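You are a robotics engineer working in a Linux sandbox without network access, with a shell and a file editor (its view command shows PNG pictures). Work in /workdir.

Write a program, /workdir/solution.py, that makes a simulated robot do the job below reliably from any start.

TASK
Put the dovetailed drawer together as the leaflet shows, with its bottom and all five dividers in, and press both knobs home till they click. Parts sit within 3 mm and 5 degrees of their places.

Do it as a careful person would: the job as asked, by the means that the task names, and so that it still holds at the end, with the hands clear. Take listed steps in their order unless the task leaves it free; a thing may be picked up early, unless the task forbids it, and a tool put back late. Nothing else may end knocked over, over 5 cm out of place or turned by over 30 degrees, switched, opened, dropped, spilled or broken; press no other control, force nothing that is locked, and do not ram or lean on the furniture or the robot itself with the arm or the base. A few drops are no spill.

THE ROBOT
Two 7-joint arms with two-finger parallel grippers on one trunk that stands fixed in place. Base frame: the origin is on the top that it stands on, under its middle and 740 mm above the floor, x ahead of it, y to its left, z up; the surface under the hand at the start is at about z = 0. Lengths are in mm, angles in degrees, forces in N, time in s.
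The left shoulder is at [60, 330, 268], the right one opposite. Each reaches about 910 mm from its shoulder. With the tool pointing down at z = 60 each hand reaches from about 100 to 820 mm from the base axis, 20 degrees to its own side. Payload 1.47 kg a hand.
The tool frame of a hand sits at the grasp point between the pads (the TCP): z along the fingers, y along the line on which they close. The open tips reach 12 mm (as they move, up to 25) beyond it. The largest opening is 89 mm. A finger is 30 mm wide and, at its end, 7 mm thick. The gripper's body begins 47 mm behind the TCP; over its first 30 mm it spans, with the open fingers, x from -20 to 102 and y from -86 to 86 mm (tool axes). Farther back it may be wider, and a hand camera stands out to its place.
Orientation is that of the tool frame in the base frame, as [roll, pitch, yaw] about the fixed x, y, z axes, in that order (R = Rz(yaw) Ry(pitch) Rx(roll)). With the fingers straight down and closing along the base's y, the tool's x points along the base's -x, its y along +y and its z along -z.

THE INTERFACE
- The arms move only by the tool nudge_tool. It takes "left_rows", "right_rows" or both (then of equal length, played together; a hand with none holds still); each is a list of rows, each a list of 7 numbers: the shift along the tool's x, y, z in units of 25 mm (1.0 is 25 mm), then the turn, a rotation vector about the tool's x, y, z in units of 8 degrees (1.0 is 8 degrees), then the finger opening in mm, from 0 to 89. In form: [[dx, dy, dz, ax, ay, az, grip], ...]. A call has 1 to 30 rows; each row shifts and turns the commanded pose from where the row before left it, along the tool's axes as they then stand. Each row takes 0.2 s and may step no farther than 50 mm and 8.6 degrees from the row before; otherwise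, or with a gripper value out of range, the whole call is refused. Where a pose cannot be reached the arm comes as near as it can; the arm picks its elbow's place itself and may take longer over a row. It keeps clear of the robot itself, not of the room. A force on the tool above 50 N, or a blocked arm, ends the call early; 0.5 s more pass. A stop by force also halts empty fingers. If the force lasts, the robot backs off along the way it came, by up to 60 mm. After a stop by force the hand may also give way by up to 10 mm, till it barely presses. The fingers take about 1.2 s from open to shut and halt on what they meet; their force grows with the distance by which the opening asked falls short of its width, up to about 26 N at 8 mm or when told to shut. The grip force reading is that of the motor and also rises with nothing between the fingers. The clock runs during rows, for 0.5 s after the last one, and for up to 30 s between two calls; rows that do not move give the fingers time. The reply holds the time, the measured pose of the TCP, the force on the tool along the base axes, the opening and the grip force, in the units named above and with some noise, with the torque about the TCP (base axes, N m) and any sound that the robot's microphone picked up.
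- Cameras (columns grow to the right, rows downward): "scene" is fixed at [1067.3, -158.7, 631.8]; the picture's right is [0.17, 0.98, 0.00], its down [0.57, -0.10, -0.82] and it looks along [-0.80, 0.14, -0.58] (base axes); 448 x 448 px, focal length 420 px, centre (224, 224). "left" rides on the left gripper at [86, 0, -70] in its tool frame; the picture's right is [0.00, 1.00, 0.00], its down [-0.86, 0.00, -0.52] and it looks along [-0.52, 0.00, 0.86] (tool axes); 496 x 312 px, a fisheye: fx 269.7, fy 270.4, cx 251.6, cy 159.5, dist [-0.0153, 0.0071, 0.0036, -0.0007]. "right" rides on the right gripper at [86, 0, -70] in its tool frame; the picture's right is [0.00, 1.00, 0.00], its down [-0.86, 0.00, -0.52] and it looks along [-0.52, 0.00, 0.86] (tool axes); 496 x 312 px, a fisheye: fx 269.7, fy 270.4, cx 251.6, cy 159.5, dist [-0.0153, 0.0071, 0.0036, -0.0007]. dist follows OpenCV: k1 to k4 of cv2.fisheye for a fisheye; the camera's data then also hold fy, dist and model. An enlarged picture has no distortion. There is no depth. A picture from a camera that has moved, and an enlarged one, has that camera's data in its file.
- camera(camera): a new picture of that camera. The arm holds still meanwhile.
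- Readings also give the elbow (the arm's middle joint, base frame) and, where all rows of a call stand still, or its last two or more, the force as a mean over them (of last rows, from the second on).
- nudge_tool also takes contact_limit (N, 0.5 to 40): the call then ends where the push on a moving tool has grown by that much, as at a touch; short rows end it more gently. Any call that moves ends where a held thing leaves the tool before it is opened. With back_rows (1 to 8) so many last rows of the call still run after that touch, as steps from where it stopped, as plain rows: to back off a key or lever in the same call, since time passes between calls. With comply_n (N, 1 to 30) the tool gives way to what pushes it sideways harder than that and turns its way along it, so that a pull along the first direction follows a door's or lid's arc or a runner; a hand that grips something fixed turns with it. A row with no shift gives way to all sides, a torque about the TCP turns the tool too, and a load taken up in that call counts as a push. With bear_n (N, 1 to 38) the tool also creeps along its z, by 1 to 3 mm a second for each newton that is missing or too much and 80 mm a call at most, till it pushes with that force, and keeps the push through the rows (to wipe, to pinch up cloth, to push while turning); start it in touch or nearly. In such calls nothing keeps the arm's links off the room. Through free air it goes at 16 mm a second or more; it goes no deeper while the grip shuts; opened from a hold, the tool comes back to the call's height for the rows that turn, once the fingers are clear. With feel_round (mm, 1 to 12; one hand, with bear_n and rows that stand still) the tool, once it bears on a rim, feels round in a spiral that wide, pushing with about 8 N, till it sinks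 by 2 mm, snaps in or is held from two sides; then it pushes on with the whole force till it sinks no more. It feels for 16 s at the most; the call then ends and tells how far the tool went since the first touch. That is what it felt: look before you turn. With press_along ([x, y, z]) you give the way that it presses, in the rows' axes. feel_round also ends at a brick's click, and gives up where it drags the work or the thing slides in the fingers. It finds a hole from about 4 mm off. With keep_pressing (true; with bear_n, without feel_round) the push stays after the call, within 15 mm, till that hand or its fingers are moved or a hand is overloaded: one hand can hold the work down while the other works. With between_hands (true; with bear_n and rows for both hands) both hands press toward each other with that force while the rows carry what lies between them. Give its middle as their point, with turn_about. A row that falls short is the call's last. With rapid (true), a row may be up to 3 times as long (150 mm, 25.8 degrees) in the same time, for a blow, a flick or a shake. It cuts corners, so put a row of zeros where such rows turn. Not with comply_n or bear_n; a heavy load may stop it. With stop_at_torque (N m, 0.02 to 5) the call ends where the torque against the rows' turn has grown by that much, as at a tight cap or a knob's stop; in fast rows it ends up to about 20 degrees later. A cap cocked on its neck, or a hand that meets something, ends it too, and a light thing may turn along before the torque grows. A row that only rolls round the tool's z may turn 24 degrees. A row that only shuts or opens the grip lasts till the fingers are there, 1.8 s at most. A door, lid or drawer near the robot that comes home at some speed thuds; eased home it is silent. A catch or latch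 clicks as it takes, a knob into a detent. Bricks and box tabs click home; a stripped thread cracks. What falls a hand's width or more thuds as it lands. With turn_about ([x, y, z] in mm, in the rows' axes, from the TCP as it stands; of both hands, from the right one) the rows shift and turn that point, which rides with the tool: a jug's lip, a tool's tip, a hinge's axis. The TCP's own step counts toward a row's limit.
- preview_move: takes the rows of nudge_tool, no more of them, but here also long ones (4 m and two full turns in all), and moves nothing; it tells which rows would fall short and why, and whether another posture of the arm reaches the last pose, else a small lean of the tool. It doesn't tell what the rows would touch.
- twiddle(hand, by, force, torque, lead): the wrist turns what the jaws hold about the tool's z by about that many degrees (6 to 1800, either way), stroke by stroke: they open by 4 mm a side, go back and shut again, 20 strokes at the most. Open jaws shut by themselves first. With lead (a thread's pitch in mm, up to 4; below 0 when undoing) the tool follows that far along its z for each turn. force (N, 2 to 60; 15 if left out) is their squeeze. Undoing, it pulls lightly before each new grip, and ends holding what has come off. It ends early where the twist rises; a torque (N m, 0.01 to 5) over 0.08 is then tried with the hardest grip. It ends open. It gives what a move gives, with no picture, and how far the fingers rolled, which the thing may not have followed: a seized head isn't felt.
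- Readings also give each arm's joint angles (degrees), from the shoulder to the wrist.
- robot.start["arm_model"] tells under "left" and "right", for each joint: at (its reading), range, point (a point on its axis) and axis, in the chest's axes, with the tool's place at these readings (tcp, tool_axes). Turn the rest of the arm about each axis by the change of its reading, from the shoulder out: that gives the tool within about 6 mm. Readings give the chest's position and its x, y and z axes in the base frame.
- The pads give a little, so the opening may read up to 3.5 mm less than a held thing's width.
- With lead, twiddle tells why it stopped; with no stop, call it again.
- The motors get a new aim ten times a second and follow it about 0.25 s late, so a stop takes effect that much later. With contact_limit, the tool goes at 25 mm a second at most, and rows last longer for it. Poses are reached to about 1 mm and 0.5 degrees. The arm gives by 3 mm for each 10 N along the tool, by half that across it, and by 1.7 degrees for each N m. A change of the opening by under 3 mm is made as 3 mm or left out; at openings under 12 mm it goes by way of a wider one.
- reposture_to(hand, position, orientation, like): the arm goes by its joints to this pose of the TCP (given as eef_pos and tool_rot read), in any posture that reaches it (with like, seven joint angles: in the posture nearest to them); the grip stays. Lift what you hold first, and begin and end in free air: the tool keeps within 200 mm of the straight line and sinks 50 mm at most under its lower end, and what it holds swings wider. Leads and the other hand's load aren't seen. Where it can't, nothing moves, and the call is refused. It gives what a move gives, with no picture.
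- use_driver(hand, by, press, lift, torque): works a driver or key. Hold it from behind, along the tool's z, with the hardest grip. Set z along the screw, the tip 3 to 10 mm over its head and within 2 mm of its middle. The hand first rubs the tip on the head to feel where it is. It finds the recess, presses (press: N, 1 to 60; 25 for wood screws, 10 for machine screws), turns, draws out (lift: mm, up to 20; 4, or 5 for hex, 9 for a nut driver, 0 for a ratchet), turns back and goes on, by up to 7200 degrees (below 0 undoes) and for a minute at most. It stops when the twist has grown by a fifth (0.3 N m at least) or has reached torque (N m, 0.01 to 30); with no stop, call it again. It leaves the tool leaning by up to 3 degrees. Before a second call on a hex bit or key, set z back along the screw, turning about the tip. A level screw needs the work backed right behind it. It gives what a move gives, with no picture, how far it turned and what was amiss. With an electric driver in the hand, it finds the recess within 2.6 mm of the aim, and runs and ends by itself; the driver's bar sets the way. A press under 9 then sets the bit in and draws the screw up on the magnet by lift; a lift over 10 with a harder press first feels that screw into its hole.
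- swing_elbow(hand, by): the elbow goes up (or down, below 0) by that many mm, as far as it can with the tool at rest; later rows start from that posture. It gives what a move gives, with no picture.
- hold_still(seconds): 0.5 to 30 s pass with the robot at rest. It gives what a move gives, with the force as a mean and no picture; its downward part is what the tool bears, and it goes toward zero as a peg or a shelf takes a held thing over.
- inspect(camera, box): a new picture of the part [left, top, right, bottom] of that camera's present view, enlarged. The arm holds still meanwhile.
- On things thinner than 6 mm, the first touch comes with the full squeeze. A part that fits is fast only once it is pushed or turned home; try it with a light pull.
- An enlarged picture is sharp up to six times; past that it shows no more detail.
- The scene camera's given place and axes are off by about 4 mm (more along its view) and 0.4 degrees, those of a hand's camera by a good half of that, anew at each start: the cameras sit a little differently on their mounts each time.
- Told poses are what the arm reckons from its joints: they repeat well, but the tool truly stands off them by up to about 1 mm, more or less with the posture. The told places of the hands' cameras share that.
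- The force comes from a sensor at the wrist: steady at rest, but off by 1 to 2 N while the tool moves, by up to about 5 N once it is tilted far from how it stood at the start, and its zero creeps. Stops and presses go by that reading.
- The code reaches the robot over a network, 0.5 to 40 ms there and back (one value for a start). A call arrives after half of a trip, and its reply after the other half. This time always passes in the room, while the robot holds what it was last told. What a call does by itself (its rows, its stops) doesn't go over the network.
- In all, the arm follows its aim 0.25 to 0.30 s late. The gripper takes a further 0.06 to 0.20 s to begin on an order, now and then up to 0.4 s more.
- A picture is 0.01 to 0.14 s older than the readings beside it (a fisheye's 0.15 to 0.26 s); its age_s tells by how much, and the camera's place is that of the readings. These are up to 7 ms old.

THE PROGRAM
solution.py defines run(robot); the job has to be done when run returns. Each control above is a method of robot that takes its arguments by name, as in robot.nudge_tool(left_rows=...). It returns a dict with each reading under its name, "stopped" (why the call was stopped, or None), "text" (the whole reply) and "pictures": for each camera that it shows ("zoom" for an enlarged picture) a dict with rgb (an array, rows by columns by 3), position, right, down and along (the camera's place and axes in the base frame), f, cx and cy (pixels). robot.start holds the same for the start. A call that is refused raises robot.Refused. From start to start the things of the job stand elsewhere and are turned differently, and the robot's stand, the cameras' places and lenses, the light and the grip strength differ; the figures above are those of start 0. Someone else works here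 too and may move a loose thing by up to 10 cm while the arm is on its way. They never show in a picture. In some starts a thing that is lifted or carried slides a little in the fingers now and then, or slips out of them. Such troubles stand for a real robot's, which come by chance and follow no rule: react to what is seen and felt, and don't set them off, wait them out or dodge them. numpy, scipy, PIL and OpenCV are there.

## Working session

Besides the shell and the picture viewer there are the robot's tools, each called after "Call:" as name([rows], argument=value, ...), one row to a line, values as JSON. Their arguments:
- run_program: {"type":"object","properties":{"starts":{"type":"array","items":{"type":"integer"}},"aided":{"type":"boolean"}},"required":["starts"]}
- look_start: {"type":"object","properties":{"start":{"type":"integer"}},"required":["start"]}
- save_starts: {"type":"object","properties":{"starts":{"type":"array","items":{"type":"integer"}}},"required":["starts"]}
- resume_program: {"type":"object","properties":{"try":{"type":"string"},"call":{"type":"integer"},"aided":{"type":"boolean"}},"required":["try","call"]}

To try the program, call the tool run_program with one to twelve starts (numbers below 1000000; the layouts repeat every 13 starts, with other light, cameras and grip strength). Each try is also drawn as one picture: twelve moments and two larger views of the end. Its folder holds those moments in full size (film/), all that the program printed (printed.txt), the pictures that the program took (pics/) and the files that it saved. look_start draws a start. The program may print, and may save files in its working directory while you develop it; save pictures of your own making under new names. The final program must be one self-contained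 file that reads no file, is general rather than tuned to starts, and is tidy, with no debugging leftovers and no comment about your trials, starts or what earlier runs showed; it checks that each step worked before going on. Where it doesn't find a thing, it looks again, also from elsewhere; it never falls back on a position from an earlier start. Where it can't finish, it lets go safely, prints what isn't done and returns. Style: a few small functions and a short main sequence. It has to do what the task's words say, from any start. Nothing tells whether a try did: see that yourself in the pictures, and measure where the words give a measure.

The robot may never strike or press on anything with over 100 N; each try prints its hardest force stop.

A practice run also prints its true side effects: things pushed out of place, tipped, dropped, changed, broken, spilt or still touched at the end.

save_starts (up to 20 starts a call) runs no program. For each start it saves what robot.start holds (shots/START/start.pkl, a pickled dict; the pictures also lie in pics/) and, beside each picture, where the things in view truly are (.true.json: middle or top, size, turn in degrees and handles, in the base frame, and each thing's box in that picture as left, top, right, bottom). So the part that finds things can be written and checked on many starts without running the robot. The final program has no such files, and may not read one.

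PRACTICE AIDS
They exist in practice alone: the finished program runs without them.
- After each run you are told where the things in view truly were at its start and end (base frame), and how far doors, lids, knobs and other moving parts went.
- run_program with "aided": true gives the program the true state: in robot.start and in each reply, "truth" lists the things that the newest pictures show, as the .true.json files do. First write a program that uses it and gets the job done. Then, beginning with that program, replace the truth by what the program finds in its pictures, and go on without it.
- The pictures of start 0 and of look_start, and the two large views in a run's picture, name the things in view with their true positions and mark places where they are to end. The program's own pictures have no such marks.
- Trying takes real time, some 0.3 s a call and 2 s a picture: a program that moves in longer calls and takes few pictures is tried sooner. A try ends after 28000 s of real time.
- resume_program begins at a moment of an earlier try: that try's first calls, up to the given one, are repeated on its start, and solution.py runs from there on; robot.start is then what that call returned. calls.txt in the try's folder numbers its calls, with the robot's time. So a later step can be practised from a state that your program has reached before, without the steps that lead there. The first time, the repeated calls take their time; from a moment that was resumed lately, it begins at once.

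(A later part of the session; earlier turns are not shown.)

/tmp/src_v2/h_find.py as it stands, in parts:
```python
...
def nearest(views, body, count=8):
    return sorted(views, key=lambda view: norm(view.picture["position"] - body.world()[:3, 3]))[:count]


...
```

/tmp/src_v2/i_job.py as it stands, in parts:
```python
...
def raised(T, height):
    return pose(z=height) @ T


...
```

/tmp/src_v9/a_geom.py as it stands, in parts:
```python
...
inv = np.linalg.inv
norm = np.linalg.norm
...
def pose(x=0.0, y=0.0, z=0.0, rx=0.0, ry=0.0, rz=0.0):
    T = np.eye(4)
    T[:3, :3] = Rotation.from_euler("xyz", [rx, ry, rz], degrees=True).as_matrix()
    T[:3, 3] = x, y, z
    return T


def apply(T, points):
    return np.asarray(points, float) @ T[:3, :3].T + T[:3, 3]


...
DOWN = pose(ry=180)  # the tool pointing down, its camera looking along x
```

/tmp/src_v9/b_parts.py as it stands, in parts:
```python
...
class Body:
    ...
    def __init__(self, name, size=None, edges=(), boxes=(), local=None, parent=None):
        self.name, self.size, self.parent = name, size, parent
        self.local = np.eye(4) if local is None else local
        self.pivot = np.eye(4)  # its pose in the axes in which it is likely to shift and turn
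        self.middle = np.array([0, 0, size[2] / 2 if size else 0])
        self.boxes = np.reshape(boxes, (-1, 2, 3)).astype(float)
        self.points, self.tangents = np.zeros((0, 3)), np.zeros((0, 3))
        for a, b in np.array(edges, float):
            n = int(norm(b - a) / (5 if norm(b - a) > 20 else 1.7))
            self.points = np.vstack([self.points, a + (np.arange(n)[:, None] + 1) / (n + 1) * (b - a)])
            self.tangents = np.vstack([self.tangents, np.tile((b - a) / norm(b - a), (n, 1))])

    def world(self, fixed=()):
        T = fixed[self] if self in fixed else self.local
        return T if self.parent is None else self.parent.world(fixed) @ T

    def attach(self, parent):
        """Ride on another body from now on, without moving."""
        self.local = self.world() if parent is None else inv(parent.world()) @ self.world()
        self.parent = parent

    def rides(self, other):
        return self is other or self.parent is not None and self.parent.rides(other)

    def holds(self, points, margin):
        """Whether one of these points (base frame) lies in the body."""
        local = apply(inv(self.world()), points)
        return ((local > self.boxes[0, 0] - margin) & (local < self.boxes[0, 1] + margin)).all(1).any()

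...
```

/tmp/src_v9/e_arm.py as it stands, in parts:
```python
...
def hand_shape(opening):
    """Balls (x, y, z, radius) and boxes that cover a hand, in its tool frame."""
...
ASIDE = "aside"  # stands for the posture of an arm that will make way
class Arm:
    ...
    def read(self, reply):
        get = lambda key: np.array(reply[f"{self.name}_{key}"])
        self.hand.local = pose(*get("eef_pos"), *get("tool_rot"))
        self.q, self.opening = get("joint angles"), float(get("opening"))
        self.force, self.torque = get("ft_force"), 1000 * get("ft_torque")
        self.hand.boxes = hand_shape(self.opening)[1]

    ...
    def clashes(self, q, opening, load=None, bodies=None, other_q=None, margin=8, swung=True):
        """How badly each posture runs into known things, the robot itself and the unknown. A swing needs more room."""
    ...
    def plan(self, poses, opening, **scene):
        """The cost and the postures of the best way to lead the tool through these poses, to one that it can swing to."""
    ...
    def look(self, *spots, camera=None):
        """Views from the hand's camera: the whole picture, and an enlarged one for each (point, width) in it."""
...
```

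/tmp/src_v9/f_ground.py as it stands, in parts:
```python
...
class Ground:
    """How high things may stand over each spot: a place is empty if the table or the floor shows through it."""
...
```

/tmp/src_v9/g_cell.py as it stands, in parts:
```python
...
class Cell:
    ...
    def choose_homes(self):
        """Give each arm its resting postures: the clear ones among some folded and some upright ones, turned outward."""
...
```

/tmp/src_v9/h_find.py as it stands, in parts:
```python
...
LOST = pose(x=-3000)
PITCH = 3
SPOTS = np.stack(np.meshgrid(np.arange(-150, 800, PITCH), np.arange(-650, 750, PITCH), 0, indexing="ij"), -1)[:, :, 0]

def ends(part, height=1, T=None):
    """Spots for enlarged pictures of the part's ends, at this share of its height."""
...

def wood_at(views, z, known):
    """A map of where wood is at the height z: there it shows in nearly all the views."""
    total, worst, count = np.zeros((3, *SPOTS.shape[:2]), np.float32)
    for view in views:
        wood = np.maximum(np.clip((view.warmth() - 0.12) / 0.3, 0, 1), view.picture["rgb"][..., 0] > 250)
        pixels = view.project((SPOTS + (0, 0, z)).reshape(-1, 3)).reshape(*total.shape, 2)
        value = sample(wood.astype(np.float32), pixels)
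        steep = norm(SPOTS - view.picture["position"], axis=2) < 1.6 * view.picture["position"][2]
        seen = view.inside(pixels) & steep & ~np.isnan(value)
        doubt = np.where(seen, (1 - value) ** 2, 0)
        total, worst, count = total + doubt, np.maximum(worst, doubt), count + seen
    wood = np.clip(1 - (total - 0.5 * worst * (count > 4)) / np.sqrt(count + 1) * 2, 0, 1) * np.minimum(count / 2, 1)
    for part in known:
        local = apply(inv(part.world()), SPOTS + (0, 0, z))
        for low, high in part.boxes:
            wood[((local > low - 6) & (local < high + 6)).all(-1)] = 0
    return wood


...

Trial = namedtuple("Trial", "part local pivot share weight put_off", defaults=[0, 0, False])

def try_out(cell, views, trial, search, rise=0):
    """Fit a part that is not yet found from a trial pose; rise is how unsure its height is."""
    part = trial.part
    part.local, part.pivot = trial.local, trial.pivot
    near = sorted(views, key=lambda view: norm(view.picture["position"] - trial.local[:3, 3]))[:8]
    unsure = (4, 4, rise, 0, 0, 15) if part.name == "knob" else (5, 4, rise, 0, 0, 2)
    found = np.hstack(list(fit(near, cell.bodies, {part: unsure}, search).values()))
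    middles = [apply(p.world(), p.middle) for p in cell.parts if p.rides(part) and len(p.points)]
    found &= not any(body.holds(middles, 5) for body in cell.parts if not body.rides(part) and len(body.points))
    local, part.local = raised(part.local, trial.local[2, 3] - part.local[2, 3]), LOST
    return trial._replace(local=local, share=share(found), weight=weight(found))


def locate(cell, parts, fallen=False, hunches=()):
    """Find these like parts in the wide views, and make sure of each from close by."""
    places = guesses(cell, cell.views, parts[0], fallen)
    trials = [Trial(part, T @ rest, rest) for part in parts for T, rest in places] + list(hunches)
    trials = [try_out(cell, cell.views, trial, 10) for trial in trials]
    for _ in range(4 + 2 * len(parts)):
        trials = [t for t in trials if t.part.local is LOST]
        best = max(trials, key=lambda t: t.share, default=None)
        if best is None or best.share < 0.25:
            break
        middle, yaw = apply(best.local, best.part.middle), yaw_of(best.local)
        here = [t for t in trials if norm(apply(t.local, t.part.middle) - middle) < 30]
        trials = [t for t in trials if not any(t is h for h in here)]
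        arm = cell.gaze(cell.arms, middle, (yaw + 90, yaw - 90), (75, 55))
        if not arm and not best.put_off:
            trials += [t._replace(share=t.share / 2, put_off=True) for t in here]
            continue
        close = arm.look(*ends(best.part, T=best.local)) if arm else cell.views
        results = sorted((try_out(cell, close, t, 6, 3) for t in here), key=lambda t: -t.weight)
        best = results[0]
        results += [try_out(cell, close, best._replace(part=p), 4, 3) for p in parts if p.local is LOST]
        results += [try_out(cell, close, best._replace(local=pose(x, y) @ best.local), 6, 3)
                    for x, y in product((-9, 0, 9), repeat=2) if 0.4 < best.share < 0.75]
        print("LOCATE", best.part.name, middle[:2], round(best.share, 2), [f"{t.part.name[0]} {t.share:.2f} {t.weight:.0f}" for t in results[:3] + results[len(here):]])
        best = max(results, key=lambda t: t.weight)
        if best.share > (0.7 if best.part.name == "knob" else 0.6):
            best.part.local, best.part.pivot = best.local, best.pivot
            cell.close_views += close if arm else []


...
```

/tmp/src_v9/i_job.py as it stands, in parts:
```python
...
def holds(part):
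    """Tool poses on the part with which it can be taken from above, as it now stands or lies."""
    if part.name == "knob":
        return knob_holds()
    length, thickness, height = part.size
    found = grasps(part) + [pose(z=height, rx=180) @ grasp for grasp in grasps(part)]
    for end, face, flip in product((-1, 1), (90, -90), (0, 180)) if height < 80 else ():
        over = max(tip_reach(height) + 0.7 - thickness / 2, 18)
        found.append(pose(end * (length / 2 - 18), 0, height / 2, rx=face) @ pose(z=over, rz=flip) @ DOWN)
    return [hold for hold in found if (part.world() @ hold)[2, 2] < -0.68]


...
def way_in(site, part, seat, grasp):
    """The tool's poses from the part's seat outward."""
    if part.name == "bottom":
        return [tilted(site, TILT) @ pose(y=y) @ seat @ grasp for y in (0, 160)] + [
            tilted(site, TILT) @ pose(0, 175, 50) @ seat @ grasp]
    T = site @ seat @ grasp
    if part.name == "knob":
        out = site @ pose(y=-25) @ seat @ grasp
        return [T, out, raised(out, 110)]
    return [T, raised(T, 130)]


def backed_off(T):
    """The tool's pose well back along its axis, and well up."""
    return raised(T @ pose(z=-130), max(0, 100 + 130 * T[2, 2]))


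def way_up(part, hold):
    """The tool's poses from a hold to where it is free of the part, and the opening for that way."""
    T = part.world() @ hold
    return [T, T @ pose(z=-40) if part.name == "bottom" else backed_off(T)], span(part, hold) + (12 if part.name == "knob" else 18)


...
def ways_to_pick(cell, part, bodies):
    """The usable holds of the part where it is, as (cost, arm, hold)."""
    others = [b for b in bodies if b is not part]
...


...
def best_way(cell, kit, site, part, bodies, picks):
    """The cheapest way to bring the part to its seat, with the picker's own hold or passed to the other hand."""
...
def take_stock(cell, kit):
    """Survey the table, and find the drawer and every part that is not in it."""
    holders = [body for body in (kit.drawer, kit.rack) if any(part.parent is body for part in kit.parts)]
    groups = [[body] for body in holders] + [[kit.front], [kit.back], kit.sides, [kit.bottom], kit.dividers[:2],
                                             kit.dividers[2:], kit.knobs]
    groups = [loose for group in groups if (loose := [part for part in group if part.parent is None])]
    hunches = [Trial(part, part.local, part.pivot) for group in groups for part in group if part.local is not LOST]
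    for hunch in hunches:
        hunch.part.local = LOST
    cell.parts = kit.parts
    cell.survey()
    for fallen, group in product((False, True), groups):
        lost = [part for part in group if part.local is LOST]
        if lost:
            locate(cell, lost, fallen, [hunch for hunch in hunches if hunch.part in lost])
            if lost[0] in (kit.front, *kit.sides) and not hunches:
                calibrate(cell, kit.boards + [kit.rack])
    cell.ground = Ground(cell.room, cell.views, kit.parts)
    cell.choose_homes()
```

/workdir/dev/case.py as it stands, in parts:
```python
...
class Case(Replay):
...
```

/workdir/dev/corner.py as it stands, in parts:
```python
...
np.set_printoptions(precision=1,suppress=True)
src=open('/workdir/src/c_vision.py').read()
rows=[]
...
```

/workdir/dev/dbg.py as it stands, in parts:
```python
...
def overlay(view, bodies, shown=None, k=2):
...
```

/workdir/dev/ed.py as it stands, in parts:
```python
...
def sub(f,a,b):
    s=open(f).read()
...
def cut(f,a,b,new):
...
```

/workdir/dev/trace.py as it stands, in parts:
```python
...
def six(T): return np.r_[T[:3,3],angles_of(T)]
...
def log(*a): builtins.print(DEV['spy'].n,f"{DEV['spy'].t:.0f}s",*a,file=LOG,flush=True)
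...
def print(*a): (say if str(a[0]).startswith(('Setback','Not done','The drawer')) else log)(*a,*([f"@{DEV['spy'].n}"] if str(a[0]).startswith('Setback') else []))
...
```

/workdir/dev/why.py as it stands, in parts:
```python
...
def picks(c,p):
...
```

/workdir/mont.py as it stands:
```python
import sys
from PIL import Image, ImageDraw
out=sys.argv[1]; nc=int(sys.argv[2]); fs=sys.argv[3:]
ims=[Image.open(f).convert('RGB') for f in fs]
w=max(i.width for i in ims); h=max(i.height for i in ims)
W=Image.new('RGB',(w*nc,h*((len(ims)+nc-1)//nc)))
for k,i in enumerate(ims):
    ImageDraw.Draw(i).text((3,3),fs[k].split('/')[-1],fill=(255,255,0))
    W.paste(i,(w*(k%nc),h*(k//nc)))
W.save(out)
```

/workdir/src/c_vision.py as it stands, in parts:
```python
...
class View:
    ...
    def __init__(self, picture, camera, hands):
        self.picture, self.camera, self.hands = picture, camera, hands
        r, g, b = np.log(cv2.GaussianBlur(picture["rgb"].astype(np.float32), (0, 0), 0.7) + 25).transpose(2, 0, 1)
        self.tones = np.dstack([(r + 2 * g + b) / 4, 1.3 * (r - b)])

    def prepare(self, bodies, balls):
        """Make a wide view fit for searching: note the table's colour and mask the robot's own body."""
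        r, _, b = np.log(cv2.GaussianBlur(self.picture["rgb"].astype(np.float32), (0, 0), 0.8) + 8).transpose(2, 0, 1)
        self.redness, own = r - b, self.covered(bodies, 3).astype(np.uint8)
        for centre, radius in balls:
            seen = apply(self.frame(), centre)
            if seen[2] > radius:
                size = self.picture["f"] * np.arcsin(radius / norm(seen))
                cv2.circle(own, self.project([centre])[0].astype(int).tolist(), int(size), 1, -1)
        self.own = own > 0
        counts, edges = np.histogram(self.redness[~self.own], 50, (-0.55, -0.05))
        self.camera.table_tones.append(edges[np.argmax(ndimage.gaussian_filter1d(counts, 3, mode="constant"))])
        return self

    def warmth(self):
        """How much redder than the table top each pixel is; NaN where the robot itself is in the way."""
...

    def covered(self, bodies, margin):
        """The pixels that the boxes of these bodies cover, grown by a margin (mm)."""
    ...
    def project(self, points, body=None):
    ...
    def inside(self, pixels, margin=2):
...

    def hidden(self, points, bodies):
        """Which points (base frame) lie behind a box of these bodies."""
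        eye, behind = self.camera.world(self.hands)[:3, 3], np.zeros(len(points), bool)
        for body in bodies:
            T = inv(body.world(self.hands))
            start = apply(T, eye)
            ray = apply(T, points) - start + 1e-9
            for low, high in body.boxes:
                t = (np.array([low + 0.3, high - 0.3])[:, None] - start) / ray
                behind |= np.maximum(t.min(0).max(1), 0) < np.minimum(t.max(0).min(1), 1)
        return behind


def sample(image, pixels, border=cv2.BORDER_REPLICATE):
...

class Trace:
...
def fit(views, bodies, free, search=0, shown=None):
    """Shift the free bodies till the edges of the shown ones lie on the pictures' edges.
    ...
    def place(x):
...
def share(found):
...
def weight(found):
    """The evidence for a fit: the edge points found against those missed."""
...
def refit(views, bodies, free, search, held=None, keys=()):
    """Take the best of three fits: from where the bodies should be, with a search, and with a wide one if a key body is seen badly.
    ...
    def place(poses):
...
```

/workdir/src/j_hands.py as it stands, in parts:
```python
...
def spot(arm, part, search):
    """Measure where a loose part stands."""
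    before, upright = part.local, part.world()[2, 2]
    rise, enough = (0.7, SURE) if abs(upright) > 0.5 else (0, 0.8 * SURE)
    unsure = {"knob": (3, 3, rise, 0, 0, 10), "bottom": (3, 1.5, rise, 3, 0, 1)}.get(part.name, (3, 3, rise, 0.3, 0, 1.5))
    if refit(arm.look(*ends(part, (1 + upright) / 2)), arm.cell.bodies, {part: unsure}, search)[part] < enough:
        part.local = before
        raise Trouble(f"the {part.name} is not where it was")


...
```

```bash
cd /workdir; cat > /tmp/tum.py <<'E'
import time
def likeness(cell, part, grid):
    """For each of these points, how well the wide views agree that it has the part's colour (-1 to 1)."""
    walnut = "divider" in part.name
    alike = [p for p in cell.parts if p.name.endswith(("divider", "front", "knob") if walnut else "")]
    total, count = np.zeros((2, *grid.shape[:-1]))
    for view in sorted(cell.views, key=lambda view: norm(view.picture["position"] - grid.mean((0, 1, 2))))[:10]:
        tint = view.logs @ np.float32((1, -1.5, 0.5) if walnut else (0.5, 0, -0.5))
        table = np.median(tint[np.nan_to_num(abs(view.warmth()), nan=1) < 0.1])
        image = np.where(view.own, np.nan, np.clip((tint - table - 0.17) / 0.08, -1, 1) * ~view.covered(alike, 1))
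        pixels = view.project(grid.reshape(-1, 3)).reshape(len(grid), -1, 2)
        value = np.where(view.inside(pixels), sample(image, pixels), np.nan).reshape(total.shape)
        total, count = total + np.nan_to_num(value), count + ~np.isnan(value)
    return total / np.maximum(count, 4)

def tumbled(cell, part, place):
    grid = np.moveaxis(np.mgrid[-270:270:PITCH, -270:270:PITCH, 0:140:PITCH], 0, -1) + place * (1, 1, 0)
    field, rng, half = likeness(cell, part, grid), np.random.default_rng(0), np.array(part.size) / 2
    net = np.array([(x, 0, z) for x in np.linspace(-1, 1, 9) for z in np.linspace(-1, 1, 5)])
    inner, outer = net * (half - 5), net[abs(net).max(1) == 1] * (half + 5)
    def score(x):
        at = x[:, None, :3] + np.vstack([inner, outer]) @ Rotation.from_euler("xyz", -x[:, 3:]*-1, degrees=True).as_matrix().transpose(0, 2, 1)
        value = field[tuple(np.clip(np.rint((at - grid[0, 0, 0]) / PITCH).astype(int), 0, np.array(field.shape) - 1).T)]
        return value[:len(inner)].mean(0) - 0.6 * value[len(inner):].mean(0) + np.minimum(at[..., 2].min(1) + 5, 0) / 20 - (norm(x[:,:2]-place[:2],axis=1)/500)**2
    x = np.hstack([rng.choice(grid[field > 0.3], 20000), rng.uniform(-1, 1, (20000, 3)) * (90, 35, 90)])
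    best = score(x)
    for keep, steps in ((20000, 6), (3000, 40), (400, 200)):
        order = np.argsort(-best)[:keep]
        x, best = x[order], best[order]
        for _ in range(steps):
            new = x + rng.normal(size=x.shape) * (10, 10, 10, 25, 8, 8) * rng.choice((0, 0.2, 1), x.shape)
            value = score(new)
            x[value > best], best = new[value > best], np.maximum(value, best)
    found = []
    for k in np.argsort(-best):
        if len(found) < 5 and all(norm(x[k, :3] - y[:3]) > 20 for y, _ in found):
            found.append((x[k], best[k]))
    return found
E
cat > /tmp/c2.py <<'E'
exec(open('/workdir/dev/case.py').read()); exec(open('/tmp/tum.py').read())
ims=[]
for r in sys.argv[2:]:
    C=Case(r); t=time.time(); p=C.part
    for v in C.views: v.logs=np.log(cv2.GaussianBlur(v.picture["rgb"].astype(np.float32), (0, 0), 0.8) + 8)
    H=tumbled(C.cell,p,C.drop); print(r,p.name,C.drop,f'{time.time()-t:.1f}')
    res=[]
    for x,s in H[:4]:
      for flip in (0,180):
        p.local=pose(*x)@pose(rx=flip)@pose(*-p.middle); p.pivot=pose(*-p.middle)
        near=sorted(C.views,key=lambda v:norm(v.picture['position']-x[:3]))[:8]
        f=fit(near,C.cell.bodies,{p:(3,3,3,6,2,2)},6)[p]; res.append((weight(f),p.local))
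        print('    ',x.round(),round(s,2),six(p.local@pose(*p.middle)).round(1),round(share(f),2),round(weight(f)))
    p.local=max(res,key=lambda e:e[0])[1]; P=apply(p.local,p.middle)
    col=[]
    for v in sorted(C.views,key=lambda v:norm(v.picture['position']-P))[:3]:
        px=v.project([P])[0]; im=overlay(v,C.cell.bodies,[C.part],2); col.append(cv2.warpAffine(im,np.float32([[1,0,150-2*px[0]],[0,1,130-2*px[1]]]),(300,260)))
    ims.append(np.vstack(col))
Image.fromarray(np.hstack(ims)).save(sys.argv[1])
E
python3 /tmp/c2.py pics/m1.png 039_start96 039_start97 039_start98 039_start101 039_start102 > /tmp/o1 & python3 /tmp/c2.py pics/m2.png 039_start103 039_start105 039_start106 040_start117 039_start95 > /tmp/o2; wait; cat /tmp/o1 /tmp/o2; python3 mont.py pics/m.png 1 pics/m1.png pics/m2.png
```

```text
039_start96 long divider [362.5 -27.  190.8] 9.4
     [341. -30.  62.   4. -11.   7.] 0.54 [340.3 -29.1  59.3  -1.5 -15.2   5.6] 0.67 202
     [341. -30.  62.   4. -11.   7.] 0.54 [339.8 -28.9  59.  176.1 -14.6   5.4] 0.57 139
     [364. -29.  65. -21. -14.   8.] 0.39 [368.6 -28.1  62.3  -6.9 -14.7   6.9] 0.41 -36
     [364. -29.  65. -21. -14.   8.] 0.39 [366.6 -27.9  62.5 171.8 -14.9   6.6] 0.44 -14
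     [348. -28.  89. -12.  17.   4.] 0.35 [345.7 -28.   92.3  -6.   18.    3.2] 0.42 -25
     [348. -28.  89. -12.  17.   4.] 0.35 [345.1 -27.9  90.6 173.6  17.8   3.6] 0.41 -46
     [386. -26.  71. -11. -11.   6.] 0.3 [389.2 -24.3  72.7  -1.7 -14.2   5.1] 0.54 83
     [386. -26.  71. -11. -11.   6.] 0.3 [384.4 -26.   67.5 173.  -13.    5.3] 0.44 -8
039_start97 short divider [333.1 164.8 188.2] 8.7
     [339. 169.  27. -87.  -0. -68.] 1.26 [341.  168.7  28.  -90.4  -0.6 -66.5] 0.68 214
     [339. 169.  27. -87.  -0. -68.] 1.26 [341.3 168.9  28.5  92.1  -0.1 -66.5] 0.81 337
039_start98 short divider [ 419.6 -111.7  257.8] 7.8
     [ 402. -143.   11.   99.    3.  -13.] 1.14 [ 402.5 -142.4    7.9  100.3    2.5  -14.5] 0.65 203
     [ 402. -143.   11.   99.    3.  -13.] 1.14 [ 402.4 -142.8    8.2  -80.1    2.8  -14.3] 0.52 76
039_start101 short divider [195.6 123.2 189.4] 7.7
     [200. 126.  27.  84.   1. -63.] 1.4 [201.4 128.   28.   85.8   0.5 -62.9] 0.49 15
     [200. 126.  27.  84.   1. -63.] 1.4 [200.4 127.1  27.  -96.1  -0.  -63.7] 0.34 -43
039_start102 long divider [353.  -58.8 195.2] 8.7
     [323. -69.  59.   0. -16.  20.] 0.64 [326.4 -65.8  61.4  -4.1 -14.9  21.1] 0.67 175
     [323. -69.  59.   0. -16.  20.] 0.64 [322.9 -68.3  59.7 177.6 -16.   21.7] 0.7 265
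     [341. -62.  67.  -2. -16.  21.] 0.53 [340.3 -59.8  65.9  -5.4 -15.3  21.1] 0.48 26
     [341. -62.  67.  -2. -16.  21.] 0.53 [334.3 -63.3  63.9 177.5 -16.2  21.7] 0.64 212
     [377. -47.  76.  -2. -15.  22.] 0.39 [372.8 -48.2  74.3  -3.6 -14.2  20.8] 0.54 75
     [377. -47.  76.  -2. -15.  22.] 0.39 [372.4 -48.4  75.  177.2 -14.3  21.3] 0.56 128
     [299. -78.  55.  -1. -16.  22.] 0.34 [297.2 -76.6  53.1  -6.9 -15.7  21.8] 0.58 92
     [299. -78.  55.  -1. -16.  22.] 0.34 [295.5 -78.4  53.1 176.4 -16.1  21.8] 0.59 124
039_start103 bottom [300.2  15.1 381. ] 10.1
     [422.  78.  49.  93. -25. -57.] 1.01 [422.7  79.3  46.5  90.1 -25.6 -56.2] 0.75 561
     [422.  78.  49.  93. -25. -57.] 1.01 [422.7  79.3  46.4 -90.  -25.6 -56.2] 0.74 557
     [409.  89.  65. -88. -40. -60.] 0.89 [412.7  88.   64.2 -87.  -39.8 -58.9] 0.38 -128
     [409.  89.  65. -88. -40. -60.] 0.89 [412.8  87.9  63.9  92.9 -39.6 -58.9] 0.39 -118
     [425.  72.  23. -89. -11. -58.] 0.84 [423.8  74.   29.5 -87.6 -15.8 -58.4] 0.38 -130
     [425.  72.  23. -89. -11. -58.] 0.84 [423.4  74.1  28.3  92.9 -15.6 -58.7] 0.37 -140
     [403.  98.  84.  94. -51. -60.] 0.79 [402.1  98.9  80.1  95.8 -52.3 -61.5] 0.36 -154
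     [403.  98.  84.  94. -51. -60.] 0.79 [401.8  99.2  80.6 -84.  -52.8 -61.7] 0.36 -158
039_start105 bottom [381.5 216.7 197.5] 9.4
     [352. 477.  32. -69.  -5.  -1.] 0.76 [351.  479.7  31.2 -67.6  -2.6  -1. ] 0.43 -21
     [352. 477.  32. -69.  -5.  -1.] 0.76 [351.  479.7  31.2 112.3  -2.7  -1.1] 0.43 -24
     [363. 481.   9.  91.  -4.  -0.] 0.73 [359.8 485.2   7.4  93.   -1.7  -0.1] 0.5 75
     [363. 481.   9.  91.  -4.  -0.] 0.73 [359.8 485.2   7.6 -86.8  -1.6  -0. ] 0.5 73
     [358. 462.  57. -43.   2.  -0.] 0.71 [358.7 464.9  53.3 -44.    0.9   0.3] 0.37 -93
     [358. 462.  57. -43.   2.  -0.] 0.71 [358.1 464.9  53.3 136.    0.6   0.2] 0.37 -94
     [360. 444.  71. -25.   3.   1.] 0.7 [359.2 441.7  69.6 -21.2   1.    0.2] 0.33 -147
     [360. 444.  71. -25.   3.   1.] 0.7 [358.7 441.5  69.4 159.    0.8   0.2] 0.33 -147
039_start106 bottom [463.3 -83.1 448.3] 9.3
     [328. -86.  44. -89. -22.  90.] 0.96 [329.4 -86.6  45.3 -89.8 -23.3  89.9] 0.7 348
     [328. -86.  44. -89. -22.  90.] 0.96 [329.4 -86.6  45.4  90.2 -23.3  89.9] 0.69 334
     [ 349. -110.   28.  -71.    1.    1.] 0.86 [ 350.6 -108.    26.4  -73.3   -1.9    1.1] 0.36 -106
     [ 349. -110.   28.  -71.    1.    1.] 0.86 [ 350.7 -108.2   26.5  106.9   -1.7    1. ] 0.36 -103
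     [ 344. -109.    4.  -87.   -2.    0.] 0.82 [ 342.3 -106.2    5.7  -88.8   -1.3    0.4] 0.69 166
     [ 344. -109.    4.  -87.   -2.    0.] 0.82 [ 342.2 -106.2    5.7   91.2   -1.4    0.4] 0.69 163
     [513. -65.  70.  31.  -1.  90.] 0.79 [513.2 -62.7  67.5  30.5   0.3  90. ] 0.52 123
     [513. -65.  70.  31.  -1.  90.] 0.79 [ 513.1  -62.6   67.4 -149.7    0.3   89.9] 0.52 130
040_start117 short divider [159.1  72.6 187.3] 8.4
     [150. 101.  28. -82.  -0.  11.] 1.12 [150.4 101.7  28.6 -93.2  -0.7  11.7] 0.8 272
     [150. 101.  28. -82.  -0.  11.] 1.12 [150.5 102.   29.   88.4  -0.8  11.6] 0.65 149
039_start95 long divider [446.4 201.3 189.2] 8.6
     [441. 220.  31.  -5.   0. -72.] 0.94 [441.  217.9  32.2   1.5   0.1 -71.4] 0.75 385
     [441. 220.  31.  -5.   0. -72.] 0.94 [ 440.3  217.8   30.2 -173.8    1.   -71.6] 0.56 167
     [ 435.  214.   50. -126.   -2.  -73.] 0.65 [ 433.1  214.1   46.9 -136.5   -0.6  -72.4] 0.5 92
     [ 435.  214.   50. -126.   -2.  -73.] 0.65 [425.9 213.   47.8  63.5  -1.5 -72.8] 0.49 64
     [431. 238.  43.  -5.  -6. -75.] 0.64 [433.1 236.4  35.8   2.4  -5.  -73.9] 0.47 19
     [431. 238.  43.  -5.  -6. -75.] 0.64 [ 430.9  236.6   38.1 -176.5   -4.7  -75. ] 0.46 13
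     [447. 198.  39.   4.   4. 107.] 0.58 [447.4 198.4  32.7  -1.7   1.1 108.2] 0.53 97
     [447. 198.  39.   4.   4. 107.] 0.58 [445.  198.2  34.7 176.8   3.8 109. ] 0.46 10
```

View /workdir/pics/m.png

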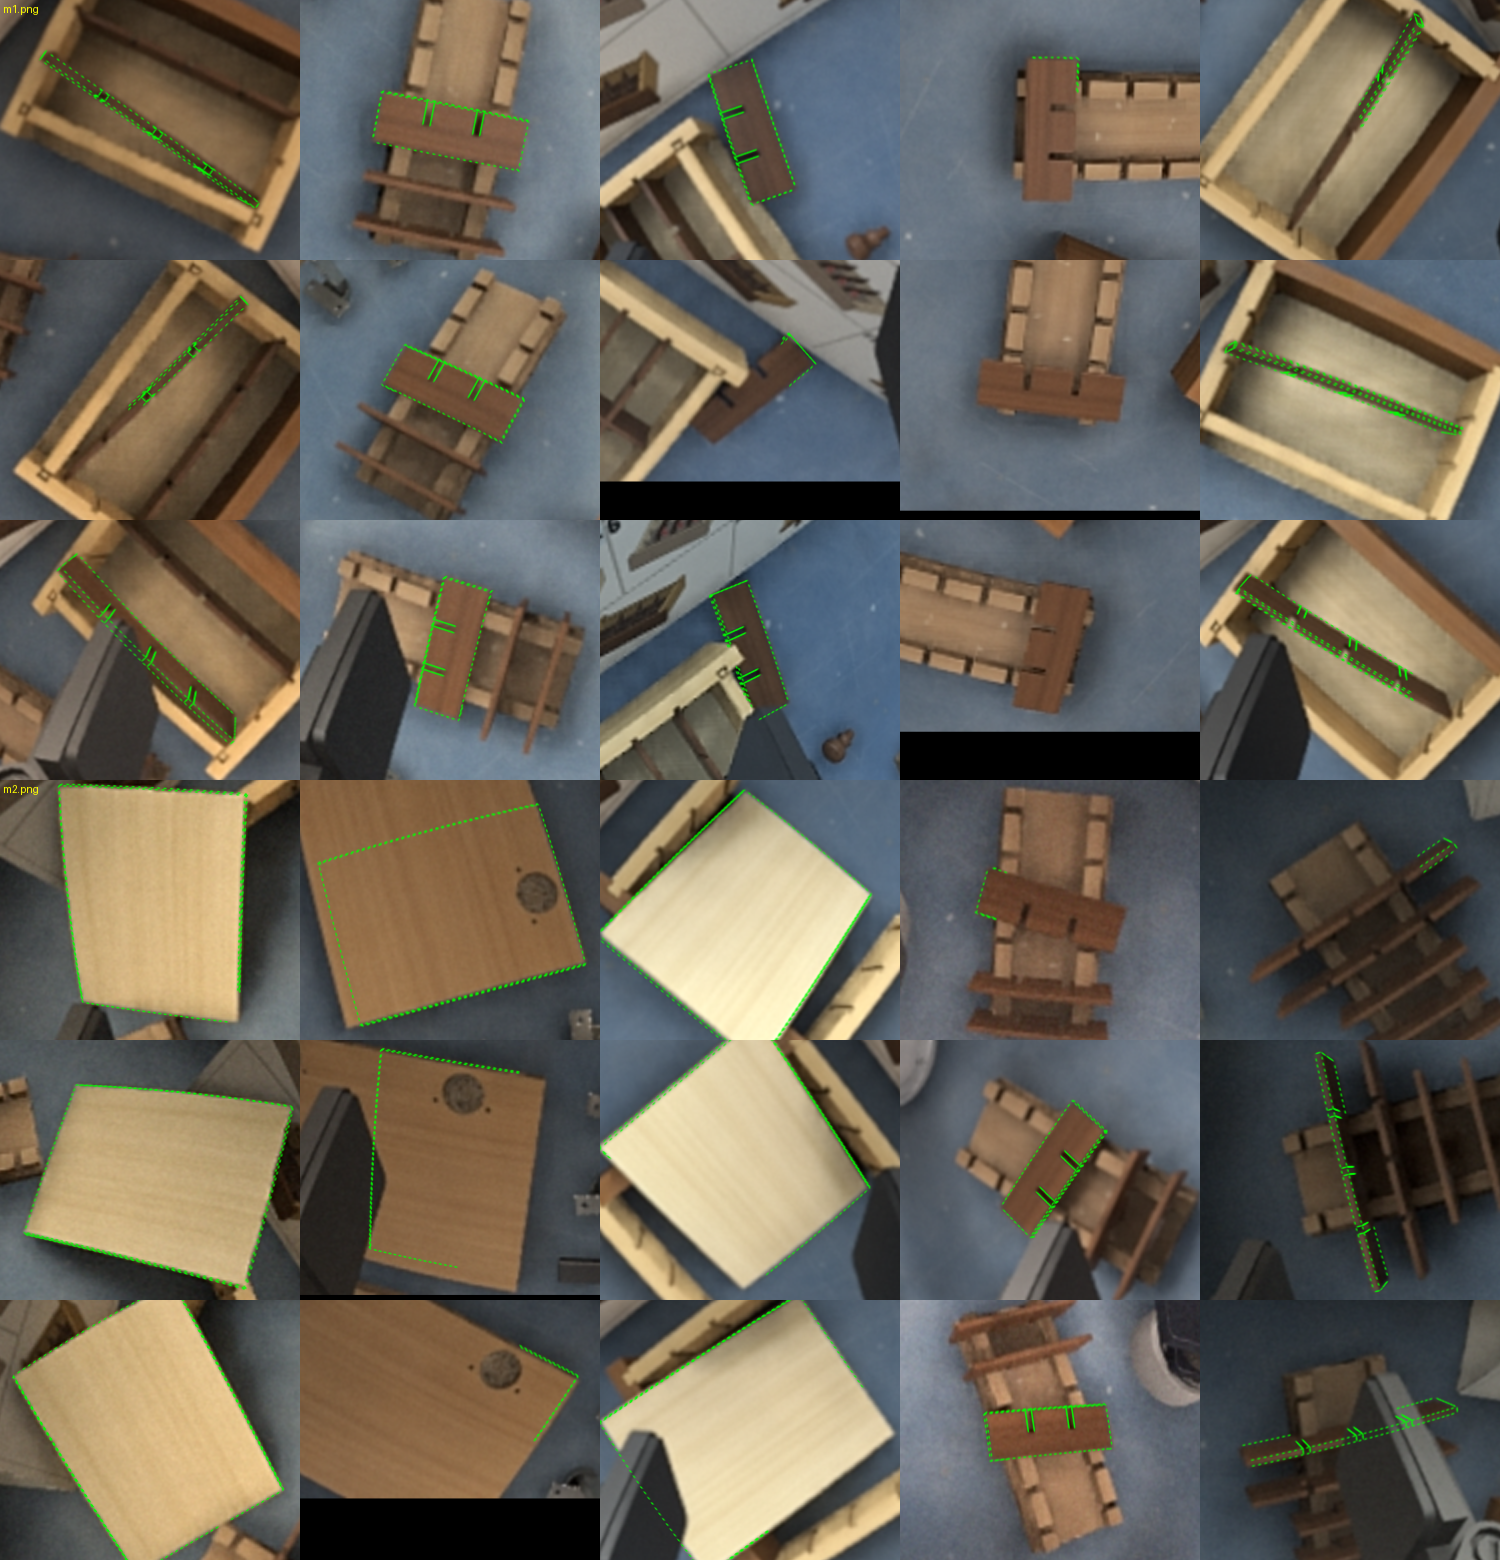

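```bash
cd /workdir; cp -r src /tmp/src_v10; python3 - <<'E'
exec(open('dev/ed.py').read())
sub('src/b_parts.py','''        self.middle = np.array([0, 0, size[2] / 2 if size else 0])
''','''        self.middle = np.array([0, 0, size[2] / 2 if size else 0])
        self.askew, self.last_place = pose(*-self.middle), None  # askew is its pivot when it leans or lies on other things
''')
sub('src/c_vision.py','''        self.picture, self.camera, self.hands = picture, camera, hands
''','''        self.picture, self.camera, self.hands = picture, camera, hands
        self.shapes = {hand: hand.boxes for hand in hands}
''')
sub('src/c_vision.py','''            for low, high in body.boxes:
                t = (''','''            for low, high in self.shapes.get(body, body.boxes):
                t = (''')
sub('src/c_vision.py','''        r, _, b = np.log(cv2.GaussianBlur(self.picture["rgb"].astype(np.float32), (0, 0), 0.8) + 8).transpose(2, 0, 1)
        self.redness, own = r - b, self.covered(bodies, 3).astype(np.uint8)
''','''        self.logs = np.log(cv2.GaussianBlur(self.picture["rgb"].astype(np.float32), (0, 0), 0.8) + 8)
        self.redness, own = self.logs[..., 0] - self.logs[..., 2], self.covered(bodies, 3).astype(np.uint8)
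''')
sub('src/h_find.py','''Trial = namedtuple(''','''def likeness(cell, part, grid):
    """For each point of the grid, how well the wide views agree that it has the part's colour, from -1 to 1."""
    walnut = "divider" in part.name
    alike = [p for p in cell.parts if not walnut or p.name.endswith(("divider", "front", "knob"))]
    total, count = np.zeros((2, *grid.shape[:3]))
    for view in nearest(cell.views, grid.mean((0, 1, 2)), 10):
        tint = view.logs @ np.float32((1, -1.5, 0.5) if walnut else (0.5, 0, -0.5))
        table = np.median(tint.ravel()[np.argsort(abs(view.warmth()), axis=None)[:5000]])
        image = np.where(view.own, np.nan, np.clip((tint - table - 0.17) / 0.08, -1, 1) * ~view.covered(alike, 1))
        pixels = view.project(grid.reshape(-1, 3)).reshape(len(grid), -1, 2)
        value = np.where(view.inside(pixels), sample(image, pixels), np.nan).reshape(total.shape)
        total, count = total + np.nan_to_num(value), count + ~np.isnan(value)
    return total / np.maximum(count, 4)


def tumbles(cell, part):
    """Poses in which a dropped board may lean or lie on other things: a random search for its colour amid other colours."""
    grid = np.moveaxis(np.mgrid[-270:270:PITCH, -270:270:PITCH, 0:140:PITCH], 0, -1) + part.last_place * (1, 1, 0)
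    field, rng, half = likeness(cell, part, grid), np.random.default_rng(0), np.array(part.size) / 2
    net = np.array([(x, 0, z) for x in np.linspace(-1, 1, 9) for z in np.linspace(-1, 1, 5)])
    points = np.vstack([net * (half - 5), net[abs(net).max(1) == 1] * (half + 5)])

    def score(x):
        at = x[:, None, :3] + points @ Rotation.from_euler("xyz", x[:, 3:], degrees=True).inv().as_matrix()
        value = field[tuple(np.clip(np.rint((at - grid[0, 0, 0]) / PITCH).astype(int), 0, np.array(field.shape) - 1).T)]
        sunk, far = np.maximum(-5 - at[..., 2].min(1), 0), norm(x[:, :2] - part.last_place[:2], axis=1)
        return value[:len(net)].mean(0) - 0.6 * value[len(net):].mean(0) - sunk / 20 - (far / 500) ** 2

    x = np.hstack([rng.choice(grid[field >= min(0.3, field.max())], 20000), rng.uniform(-1, 1, (20000, 3)) * (90, 35, 90)])
    best, found = score(x), []
    for steps, keep in ((6, 3000), (40, 400), (200, 400)):
        for _ in range(steps):
            new = x + rng.normal(size=x.shape) * (10, 10, 10, 25, 8, 8) * rng.choice((0, 0.2, 1), x.shape)
            value = score(new)
            x[value > best], best = new[value > best], np.maximum(value, best)
        x, best = (column[np.argsort(-best)[:keep]] for column in (x, best))
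    while len(x) and len(found) < 3:
        found += [pose(*x[0])]
        x = x[norm(x[:, :3] - x[0, :3], axis=1) > 20]
    return [T @ pose(rx=rx, rz=rz) @ part.askew for T in found for rx in (0, 180) for rz in (0, 180)]


Trial = namedtuple(''')
sub('src/h_find.py','''def wood_at(''','''def nearest(views, point, count):
    return sorted(views, key=lambda view: norm(view.picture["position"] - point))[:count]


def wood_at(''')
cut('src/h_find.py','''    part = trial.part
    part.local, part.pivot''','''def locate(''','''    part, askew = trial.part, trial.pivot is trial.part.askew
    part.local, part.pivot = trial.local, trial.pivot
    unsure = ASKEW if askew else (4, 4, rise, 0, 0, 15) if part.name == "knob" else (5, 4, rise, 0, 0, 2)
    found = np.hstack(list(fit(nearest(views, trial.local[:3, 3], 8), cell.bodies, {part: unsure}, search).values()))
    middles = [apply(p.world(), p.middle) for p in cell.parts if p.rides(part) and len(p.points)]
    found &= not any(body.holds(middles, 1 if askew else 5) for body in cell.parts if not body.rides(part) and len(body.points))
    local, part.local = raised(part.local, 0 if askew else trial.local[2, 3] - part.local[2, 3]), LOST
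    return trial._replace(local=local, share=share(found), weight=weight(found) - 0.04 * askew * len(found))


''')
sub('src/h_find.py','''    trials = [Trial(part, T @ rest, rest) for part in parts for T, rest in places] + list(hunches)
    trials = [try_out(cell, cell.views, trial, 10) for trial in trials]
''','''    trials = [Trial(part, T @ rest, rest) for part in parts for T, rest in places]
    trials += [Trial(part, T, part.askew) for part in parts if fallen and part.last_place is not None for T in tumbles(cell, part)]
    trials = [try_out(cell, cell.views, trial, 10) for trial in trials]
    trials += [t._replace(share=1.2 * t.share) for t in (try_out(cell, cell.views, hunch, 10) for hunch in hunches)]
''')
sub('src/h_find.py','''PITCH = 3
''','''ASKEW = 3, 3, 3, 5, 2, 2  # how unsure the pose of a board is that leans or lies on other things
PITCH = 3
''')
sub('src/i_job.py','''    for hunch in hunches:
        hunch.part.local = LOST
''','''    for part in (hunch.part for hunch in hunches):
        part.local, part.last_place = LOST, apply(part.local, part.middle) if len(part.points) and part not in kit.knobs else None
''')
sub('src/i_job.py','''    return [hold for hold in found if (part.world() @ hold)[2, 2] < -0.68]''','''    if part.name == "bottom":
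        found += [pose(z=height / 2, ry=end, rz=0) @ pose(z=length / 2 + 3, rz=flip) @ DOWN for end in (90, -90) for flip in (0, 180)]
    return [hold for hold in found if (part.world() @ hold)[2, 2] < (-0.2 if part.name == "bottom" else -0.68)]''')
sub('src/i_job.py','ry=end, rz=0)','ry=end)')
sub('src/i_job.py','''    return [T, T @ pose(z=-40) if part.name == "bottom" else backed_off(T)], span''','''    clear = raised(T @ pose(z=-40), 150 * (1 + T[2, 2])) if part.name == "bottom" else backed_off(T)
    return [T, clear], span''')
sub('src/j_hands.py','''    if refit(arm.look(*ends(part, (1 + upright) / 2)), arm.cell.bodies, {part: unsure}, search)[part] < enough:
        part.local = before
''','''    free = {part: np.divide(ASKEW, 2) if part.pivot is part.askew else unsure}
    if refit(arm.look(*ends(part, (1 + upright) / 2)), arm.cell.bodies, free, search)[part] < enough:
        part.local = before
        part.attach(None)
''')
E
cat > /tmp/c3.py <<'E'
exec(open('/workdir/dev/case.py').read()); import time
for r in sys.argv[1:]:
    C=Case(r); t=time.time(); p=C.part; p.last_place=C.drop; cell=C.cell
    for v in C.views: v.shapes={h:hand_shape(89)[1] for h in v.shapes}
    if '105' in r: C.kit.rack.local=LOST
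    cell.gaze=lambda *a:None
    locate(cell,[p],True)
    print(r,p.name,'askew' if p.pivot is p.askew else 'level',six(p.local@pose(*p.middle)).round(1),f'{time.time()-t:.0f}s')
    if p.local is LOST: continue
    cell.ground=Ground(cell.room,cell.views,C.kit.parts); cell.choose_homes()
    bodies=[b for b in cell.bodies if b is not p]; picks=ways_to_pick(cell,p,bodies)
    print('   picks',[(round(c),a.name,six(p.world()@h).round().tolist()) for c,a,h in picks[:3]])
    w=best_way(cell,C.kit,C.kit.drawer.world(),p,bodies,picks); print('   way',round(w.cost),w.picker and w.picker.name,w.arm and w.arm.name)
E
python3 /tmp/c3.py 039_start96 039_start97 039_start98 039_start101 039_start102 > /tmp/o1 2>&1 & python3 /tmp/c3.py 039_start103 039_start105 039_start106 040_start117 039_start104 > /tmp/o2 2>&1; wait; cat /tmp/o1 /tmp/o2 | cut -c1-250
```

```text
LOCATE long divider [340.28 -30.38] 0.62 ['l 0.62 148', 'l 0.68 144', 'l 0.67 137', 'l 0.63 151', 'l 0.58 98', 'l 0.59 104', 'l 0.55 56', 'l 0.62 149', 'l 0.63 156', 'l 0.54 50', 'l 0.50 10', 'l 0.59 115', 'l 0.49 -1']
039_start96 long divider askew [340.6 -31.1  55.8 173.7 -15.    7. ] 38s
   picks [(1, 'right', [351.0, -27.0, 86.0, 174.0, -15.0, 7.0]), (1, 'left', [351.0, -27.0, 86.0, 174.0, -15.0, 7.0]), (73, 'right', [316.0, -31.0, 77.0, -174.0, 15.0, -173.0])]
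   way 9 right left
LOCATE short divider [341.39 168.79] 0.89 ['s 0.89 486', 's 0.89 480', 's 0.71 247', 's 0.90 495']
039_start97 short divider askew [341.4 168.8  28.7  90.5  -0.1 -66.5] 29s
   picks [(7, 'right', [357.0, 132.0, 51.0, 179.0, 0.0, 114.0]), (7, 'left', [357.0, 132.0, 51.0, -179.0, -0.0, -66.0]), (7, 'right', [357.0, 132.0, 51.0, -179.0, -0.0, -66.0])]
   way 42 right left
LOCATE short divider [ 402.33 -142.23] 0.93 ['s 0.93 336', 's 0.92 328', 's 0.86 290', 's 0.93 331']
039_start98 short divider askew [ 402.3 -142.2    7.6  -99.8   -2.2  165.2] 20s
   picks [(37, 'left', [441.0, -156.0, 28.0, 170.0, -2.0, 165.0]), (37, 'right', [441.0, -156.0, 28.0, 170.0, -2.0, 165.0]), (131, 'left', [441.0, -156.0, 28.0, -170.0, 2.0, -15.0])]
   way 72 left right
LOCATE short divider [201.27 127.76] 0.72 ['s 0.72 191', 's 0.72 191', 's 0.53 36', 's 0.73 212', 's 0.73 215', 's 0.73 213', 's 0.72 193', 's 0.72 192', 's 0.72 188', 's 0.73 216', 's 0.73 216', 's 0.72 212', 's 0.35 -112']
039_start101 short divider askew [201.3 127.8  28.   87.6   0.  -63.1] 25s
   picks [(4, 'right', [184.0, 164.0, 50.0, 178.0, 0.0, -63.0]), (4, 'right', [184.0, 164.0, 50.0, -178.0, -0.0, 117.0]), (5, 'right', [220.0, 92.0, 50.0, 178.0, 0.0, -63.0])]
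   way 39 right left
039_start102 long divider askew [-3000.     0.    20.     0.    -0.     0.] 30s
LOCATE bottom [422.58  79.25] 0.87 ['b 0.87 585', 'b 0.87 584', 'b 0.86 583', 'b 0.86 570']
039_start103 bottom askew [422.7  79.3  46.3  90.1 -25.5 -56.2] 40s
   picks []
   way 300 None None
LOCATE bottom [333.   168.44] 0.77 ['b 0.77 475', 'b 0.76 473', 'b 0.76 471', 'b 0.77 473']
039_start105 bottom askew [332.6 168.3  55.7 -91.2   0.7 -60. ] 40s
   picks []
   way 300 None None
LOCATE bottom [ 328.28 -106.3 ] 0.86 ['b 0.86 346', 'b 0.85 338', 'b 0.87 259', 'b 0.86 340']
039_start106 bottom level [ 328.6 -106.2    2.5  -90.    -0.    -0. ] 34s
   picks []
   way 300 None None
LOCATE short divider [150.45 101.49] 0.91 ['s 0.91 301', 's 0.91 297', 's 0.74 162', 's 0.91 297']
040_start117 short divider askew [ 150.5  101.6   28.9   93.9    0.9 -168.2] 20s
   picks [(2, 'right', [189.0, 111.0, 52.0, 176.0, -1.0, 12.0]), (2, 'right', [189.0, 111.0, 52.0, -176.0, 1.0, -168.0]), (4, 'left', [189.0, 111.0, 52.0, 176.0, -1.0, 12.0])]
   way 37 right left
LOCATE long divider [350.72 -18.43] 0.95 ['l 0.95 773', 'l 0.95 772', 'l 0.96 739', 'l 0.95 766']
039_start104 long divider level [350.7 -18.5   2.5  90.   -0.  114.4] 42s
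   picks [(0, 'right', [319.0, 51.0, 25.0, -180.0, 0.0, -66.0]), (0, 'right', [319.0, 51.0, 25.0, -180.0, 0.0, 114.0]), (0, 'left', [319.0, 51.0, 25.0, -180.0, 0.0, -66.0])]
   way 8 right left
```

```bash
cd /workdir; cat > /tmp/c4.py <<'E'
exec(open('/workdir/dev/case.py').read()); import time
for r,x in (('039_start103',(422.7,79.3,46.3,90.1,-25.5,-56.2)),('039_start106',(329.4,-86.6,45.3,-89.8,-23.3,89.9))):
    C=Case(r); p=C.part; cell=C.cell; p.local=pose(*x)@p.askew
    cell.ground=Ground(cell.room,cell.views,C.kit.parts); cell.choose_homes(); bodies=[b for b in cell.bodies if b is not p]
    for h in holds(p):
        for a in cell.arms:
            way,o=way_up(p,h); c,path=a.plan(way,o,bodies=bodies,other_q=ASIDE)
            print(r,a.name,six(way[0]).round(),way[0][:3,2],round(c),None if path is None else a.clashes(path,o,bodies=bodies,other_q=ASIDE).max(1))
C=Case('039_start102'); p=C.part; p.last_place=C.drop
for T in tumbles(C.cell,p)[::2]:
    t=try_out(C.cell,C.views,Trial(p,T,p.askew),10); print(six(T@pose(*p.middle)),t.share,[b.name for b in C.cell.parts if len(b.points) and b.holds([apply(t.local,p.middle)],1)])
print([(b.name,b.parent and b.parent.name) for b in C.kit.parts])
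E
python3 /tmp/c4.py
```

```text
039_start103 left [ 473.    5.   89.  116.    0. -146.] [-0.5   0.75 -0.43] 10000 None
039_start103 right [ 473.    5.   89.  116.    0. -146.] [-0.5   0.75 -0.43] 1519 [   0.      0.   1518.74]
039_start103 left [ 473.    5.   89. -116.   -0.   34.] [-0.5   0.75 -0.43] 10000 None
039_start103 right [ 473.    5.   89. -116.   -0.   34.] [-0.5   0.75 -0.43] 1619 [   0.      0.   1618.65]
039_start106 left [ 330.    5.   85. -113.   -0.  180.] [-0.   -0.92 -0.4 ] 1 [0.52 0.   0.  ]
039_start106 right [ 330.    5.   85. -113.   -0.  180.] [-0.   -0.92 -0.4 ] 1 [0.52 0.   0.  ]
039_start106 left [330.   5.  85. 113.   0.  -0.] [-0.   -0.92 -0.4 ] 1 [0.52 0.   0.  ]
039_start106 right [330.   5.  85. 113.   0.  -0.] [-0.   -0.92 -0.4 ] 1 [0.52 0.   0.  ]
[327.97 -66.53  61.64  -3.23 -14.03  21.8 ] 0.6771752837326608 []
[327.97 -66.53  61.64 176.77 -14.03  21.8 ] 0.6964285714285714 []
[348.27 -58.23  67.64  -0.9  -15.98  22.22] 0.49471210340775557 []
[348.27 -58.23  67.64 179.1  -15.98  22.22] 0.5985853227232537 []
[301.48 -76.9   53.14  -2.19 -15.37  21.74] 0.5508241758241759 []
[301.48 -76.9   53.14 177.81 -15.37  21.74] 0.616118769883351 []
[('front', 'drawer'), ('left side', 'drawer'), ('right side', 'drawer'), ('back', 'drawer'), ('rack', None), ('bottom', 'drawer'), ('long divider', None), ('long divider', 'rack'), ('short divider', 'rack'), ('short divider', 'rack'), ('short divider', 'rack'), ('knob', None), ('knob', None)]
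```

```bash
cd /workdir; for d in 027_start42 029_start48 033_start64 035_start81 038_start82 038_start83 038_start85 038_start92 040_start109 040_start114 040_start117 040_start118; do python3 - $d <<'E'
import sys,re
L=open(f'runs/{sys.argv[1]}/log.txt').read().split('\n')
for i,l in enumerate(L):
    if 'has slipped' in l:
        k=[j for j in range(i) if '>> pick' in L[j]][-1]
        mv=[x for x in L[k:i] if ' pos [' in x]
        g=[j for j,x in enumerate(mv) if re.search(r' o (\d+\.\d)',x)]
        n0=[int(x.split()[0]) for x in mv if 'lim5' in x][0]
        print(sys.argv[1],l[l.index('the'):][:40],'calls after touch',int(l.split()[0])-n0,'t',l.split()[1],mv[-1].split('pos')[0].split()[2:],re.search(r'pos \[(.*?)\]',mv[-1]).group(1),'npicks',sum('>> pick' in x for x in L[:i]))
E
done
```

```text
027_start42 the short divider has slipped out of the calls after touch 148 t 2783s ['re'] 460.5 239.8 189.  npicks 11
029_start48 the right side has slipped out of the le calls after touch 6 t 478s ['nudge', 'l', 'n5', 'limNone']  368.1 -270.2   90.1 npicks 3
033_start64 the right side has slipped out of the le calls after touch 5 t 363s ['re']  410.9 -100.7  201.4 npicks 3
035_start81 the knob has slipped out of the left han calls after touch 185 t 1759s ['nudge', 'l', 'n7', 'limNone'] 344.8  94.6 147.1 npicks 12
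038_start82 the right side has slipped out of the le calls after touch 10 t 424s ['re'] 170.9 -73.3 195.2 npicks 4
038_start83 the front has slipped out of the left ha calls after touch 4 t 349s ['nudge', 'l', 'n4', 'limNone']  204.2 -129.2  187.8 npicks 1
038_start83 the knob has slipped out of the right ha calls after touch 7 t 1826s ['re']  476.3 -356.1  157.  npicks 14
038_start85 the back has slipped out of the left han calls after touch 6 t 596s ['nudge', 'l', 'n4', 'limNone']  300.7 -317.2  182.3 npicks 5
038_start85 the back has slipped out of the left han calls after touch 6 t 1037s ['nudge', 'l', 'n7', 'limNone']  250.5 -251.9  151.5 npicks 6
038_start92 the right side has slipped out of the ri calls after touch 3 t 398s ['nudge', 'r', 'n5', 'limNone']  356.  -347.7   90.4 npicks 4
040_start109 the front has slipped out of the left ha calls after touch 5 t 324s ['nudge', 'l', 'n4', 'limNone']  205.3 -129.1  185.7 npicks 1
040_start114 the back has slipped out of the right ha calls after touch 3 t 661s ['nudge', 'r', 'n5', 'limNone']  426.3 -414.1   79.  npicks 5
040_start117 the short divider has slipped out of the calls after touch 4 t 1049s ['nudge', 'r', 'n4', 'limNone'] 159.1  72.6 187.3 npicks 9
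040_start118 the back has slipped out of the right ha calls after touch 5 t 1029s ['re']  390.6 -260.3  208.3 npicks 7
```

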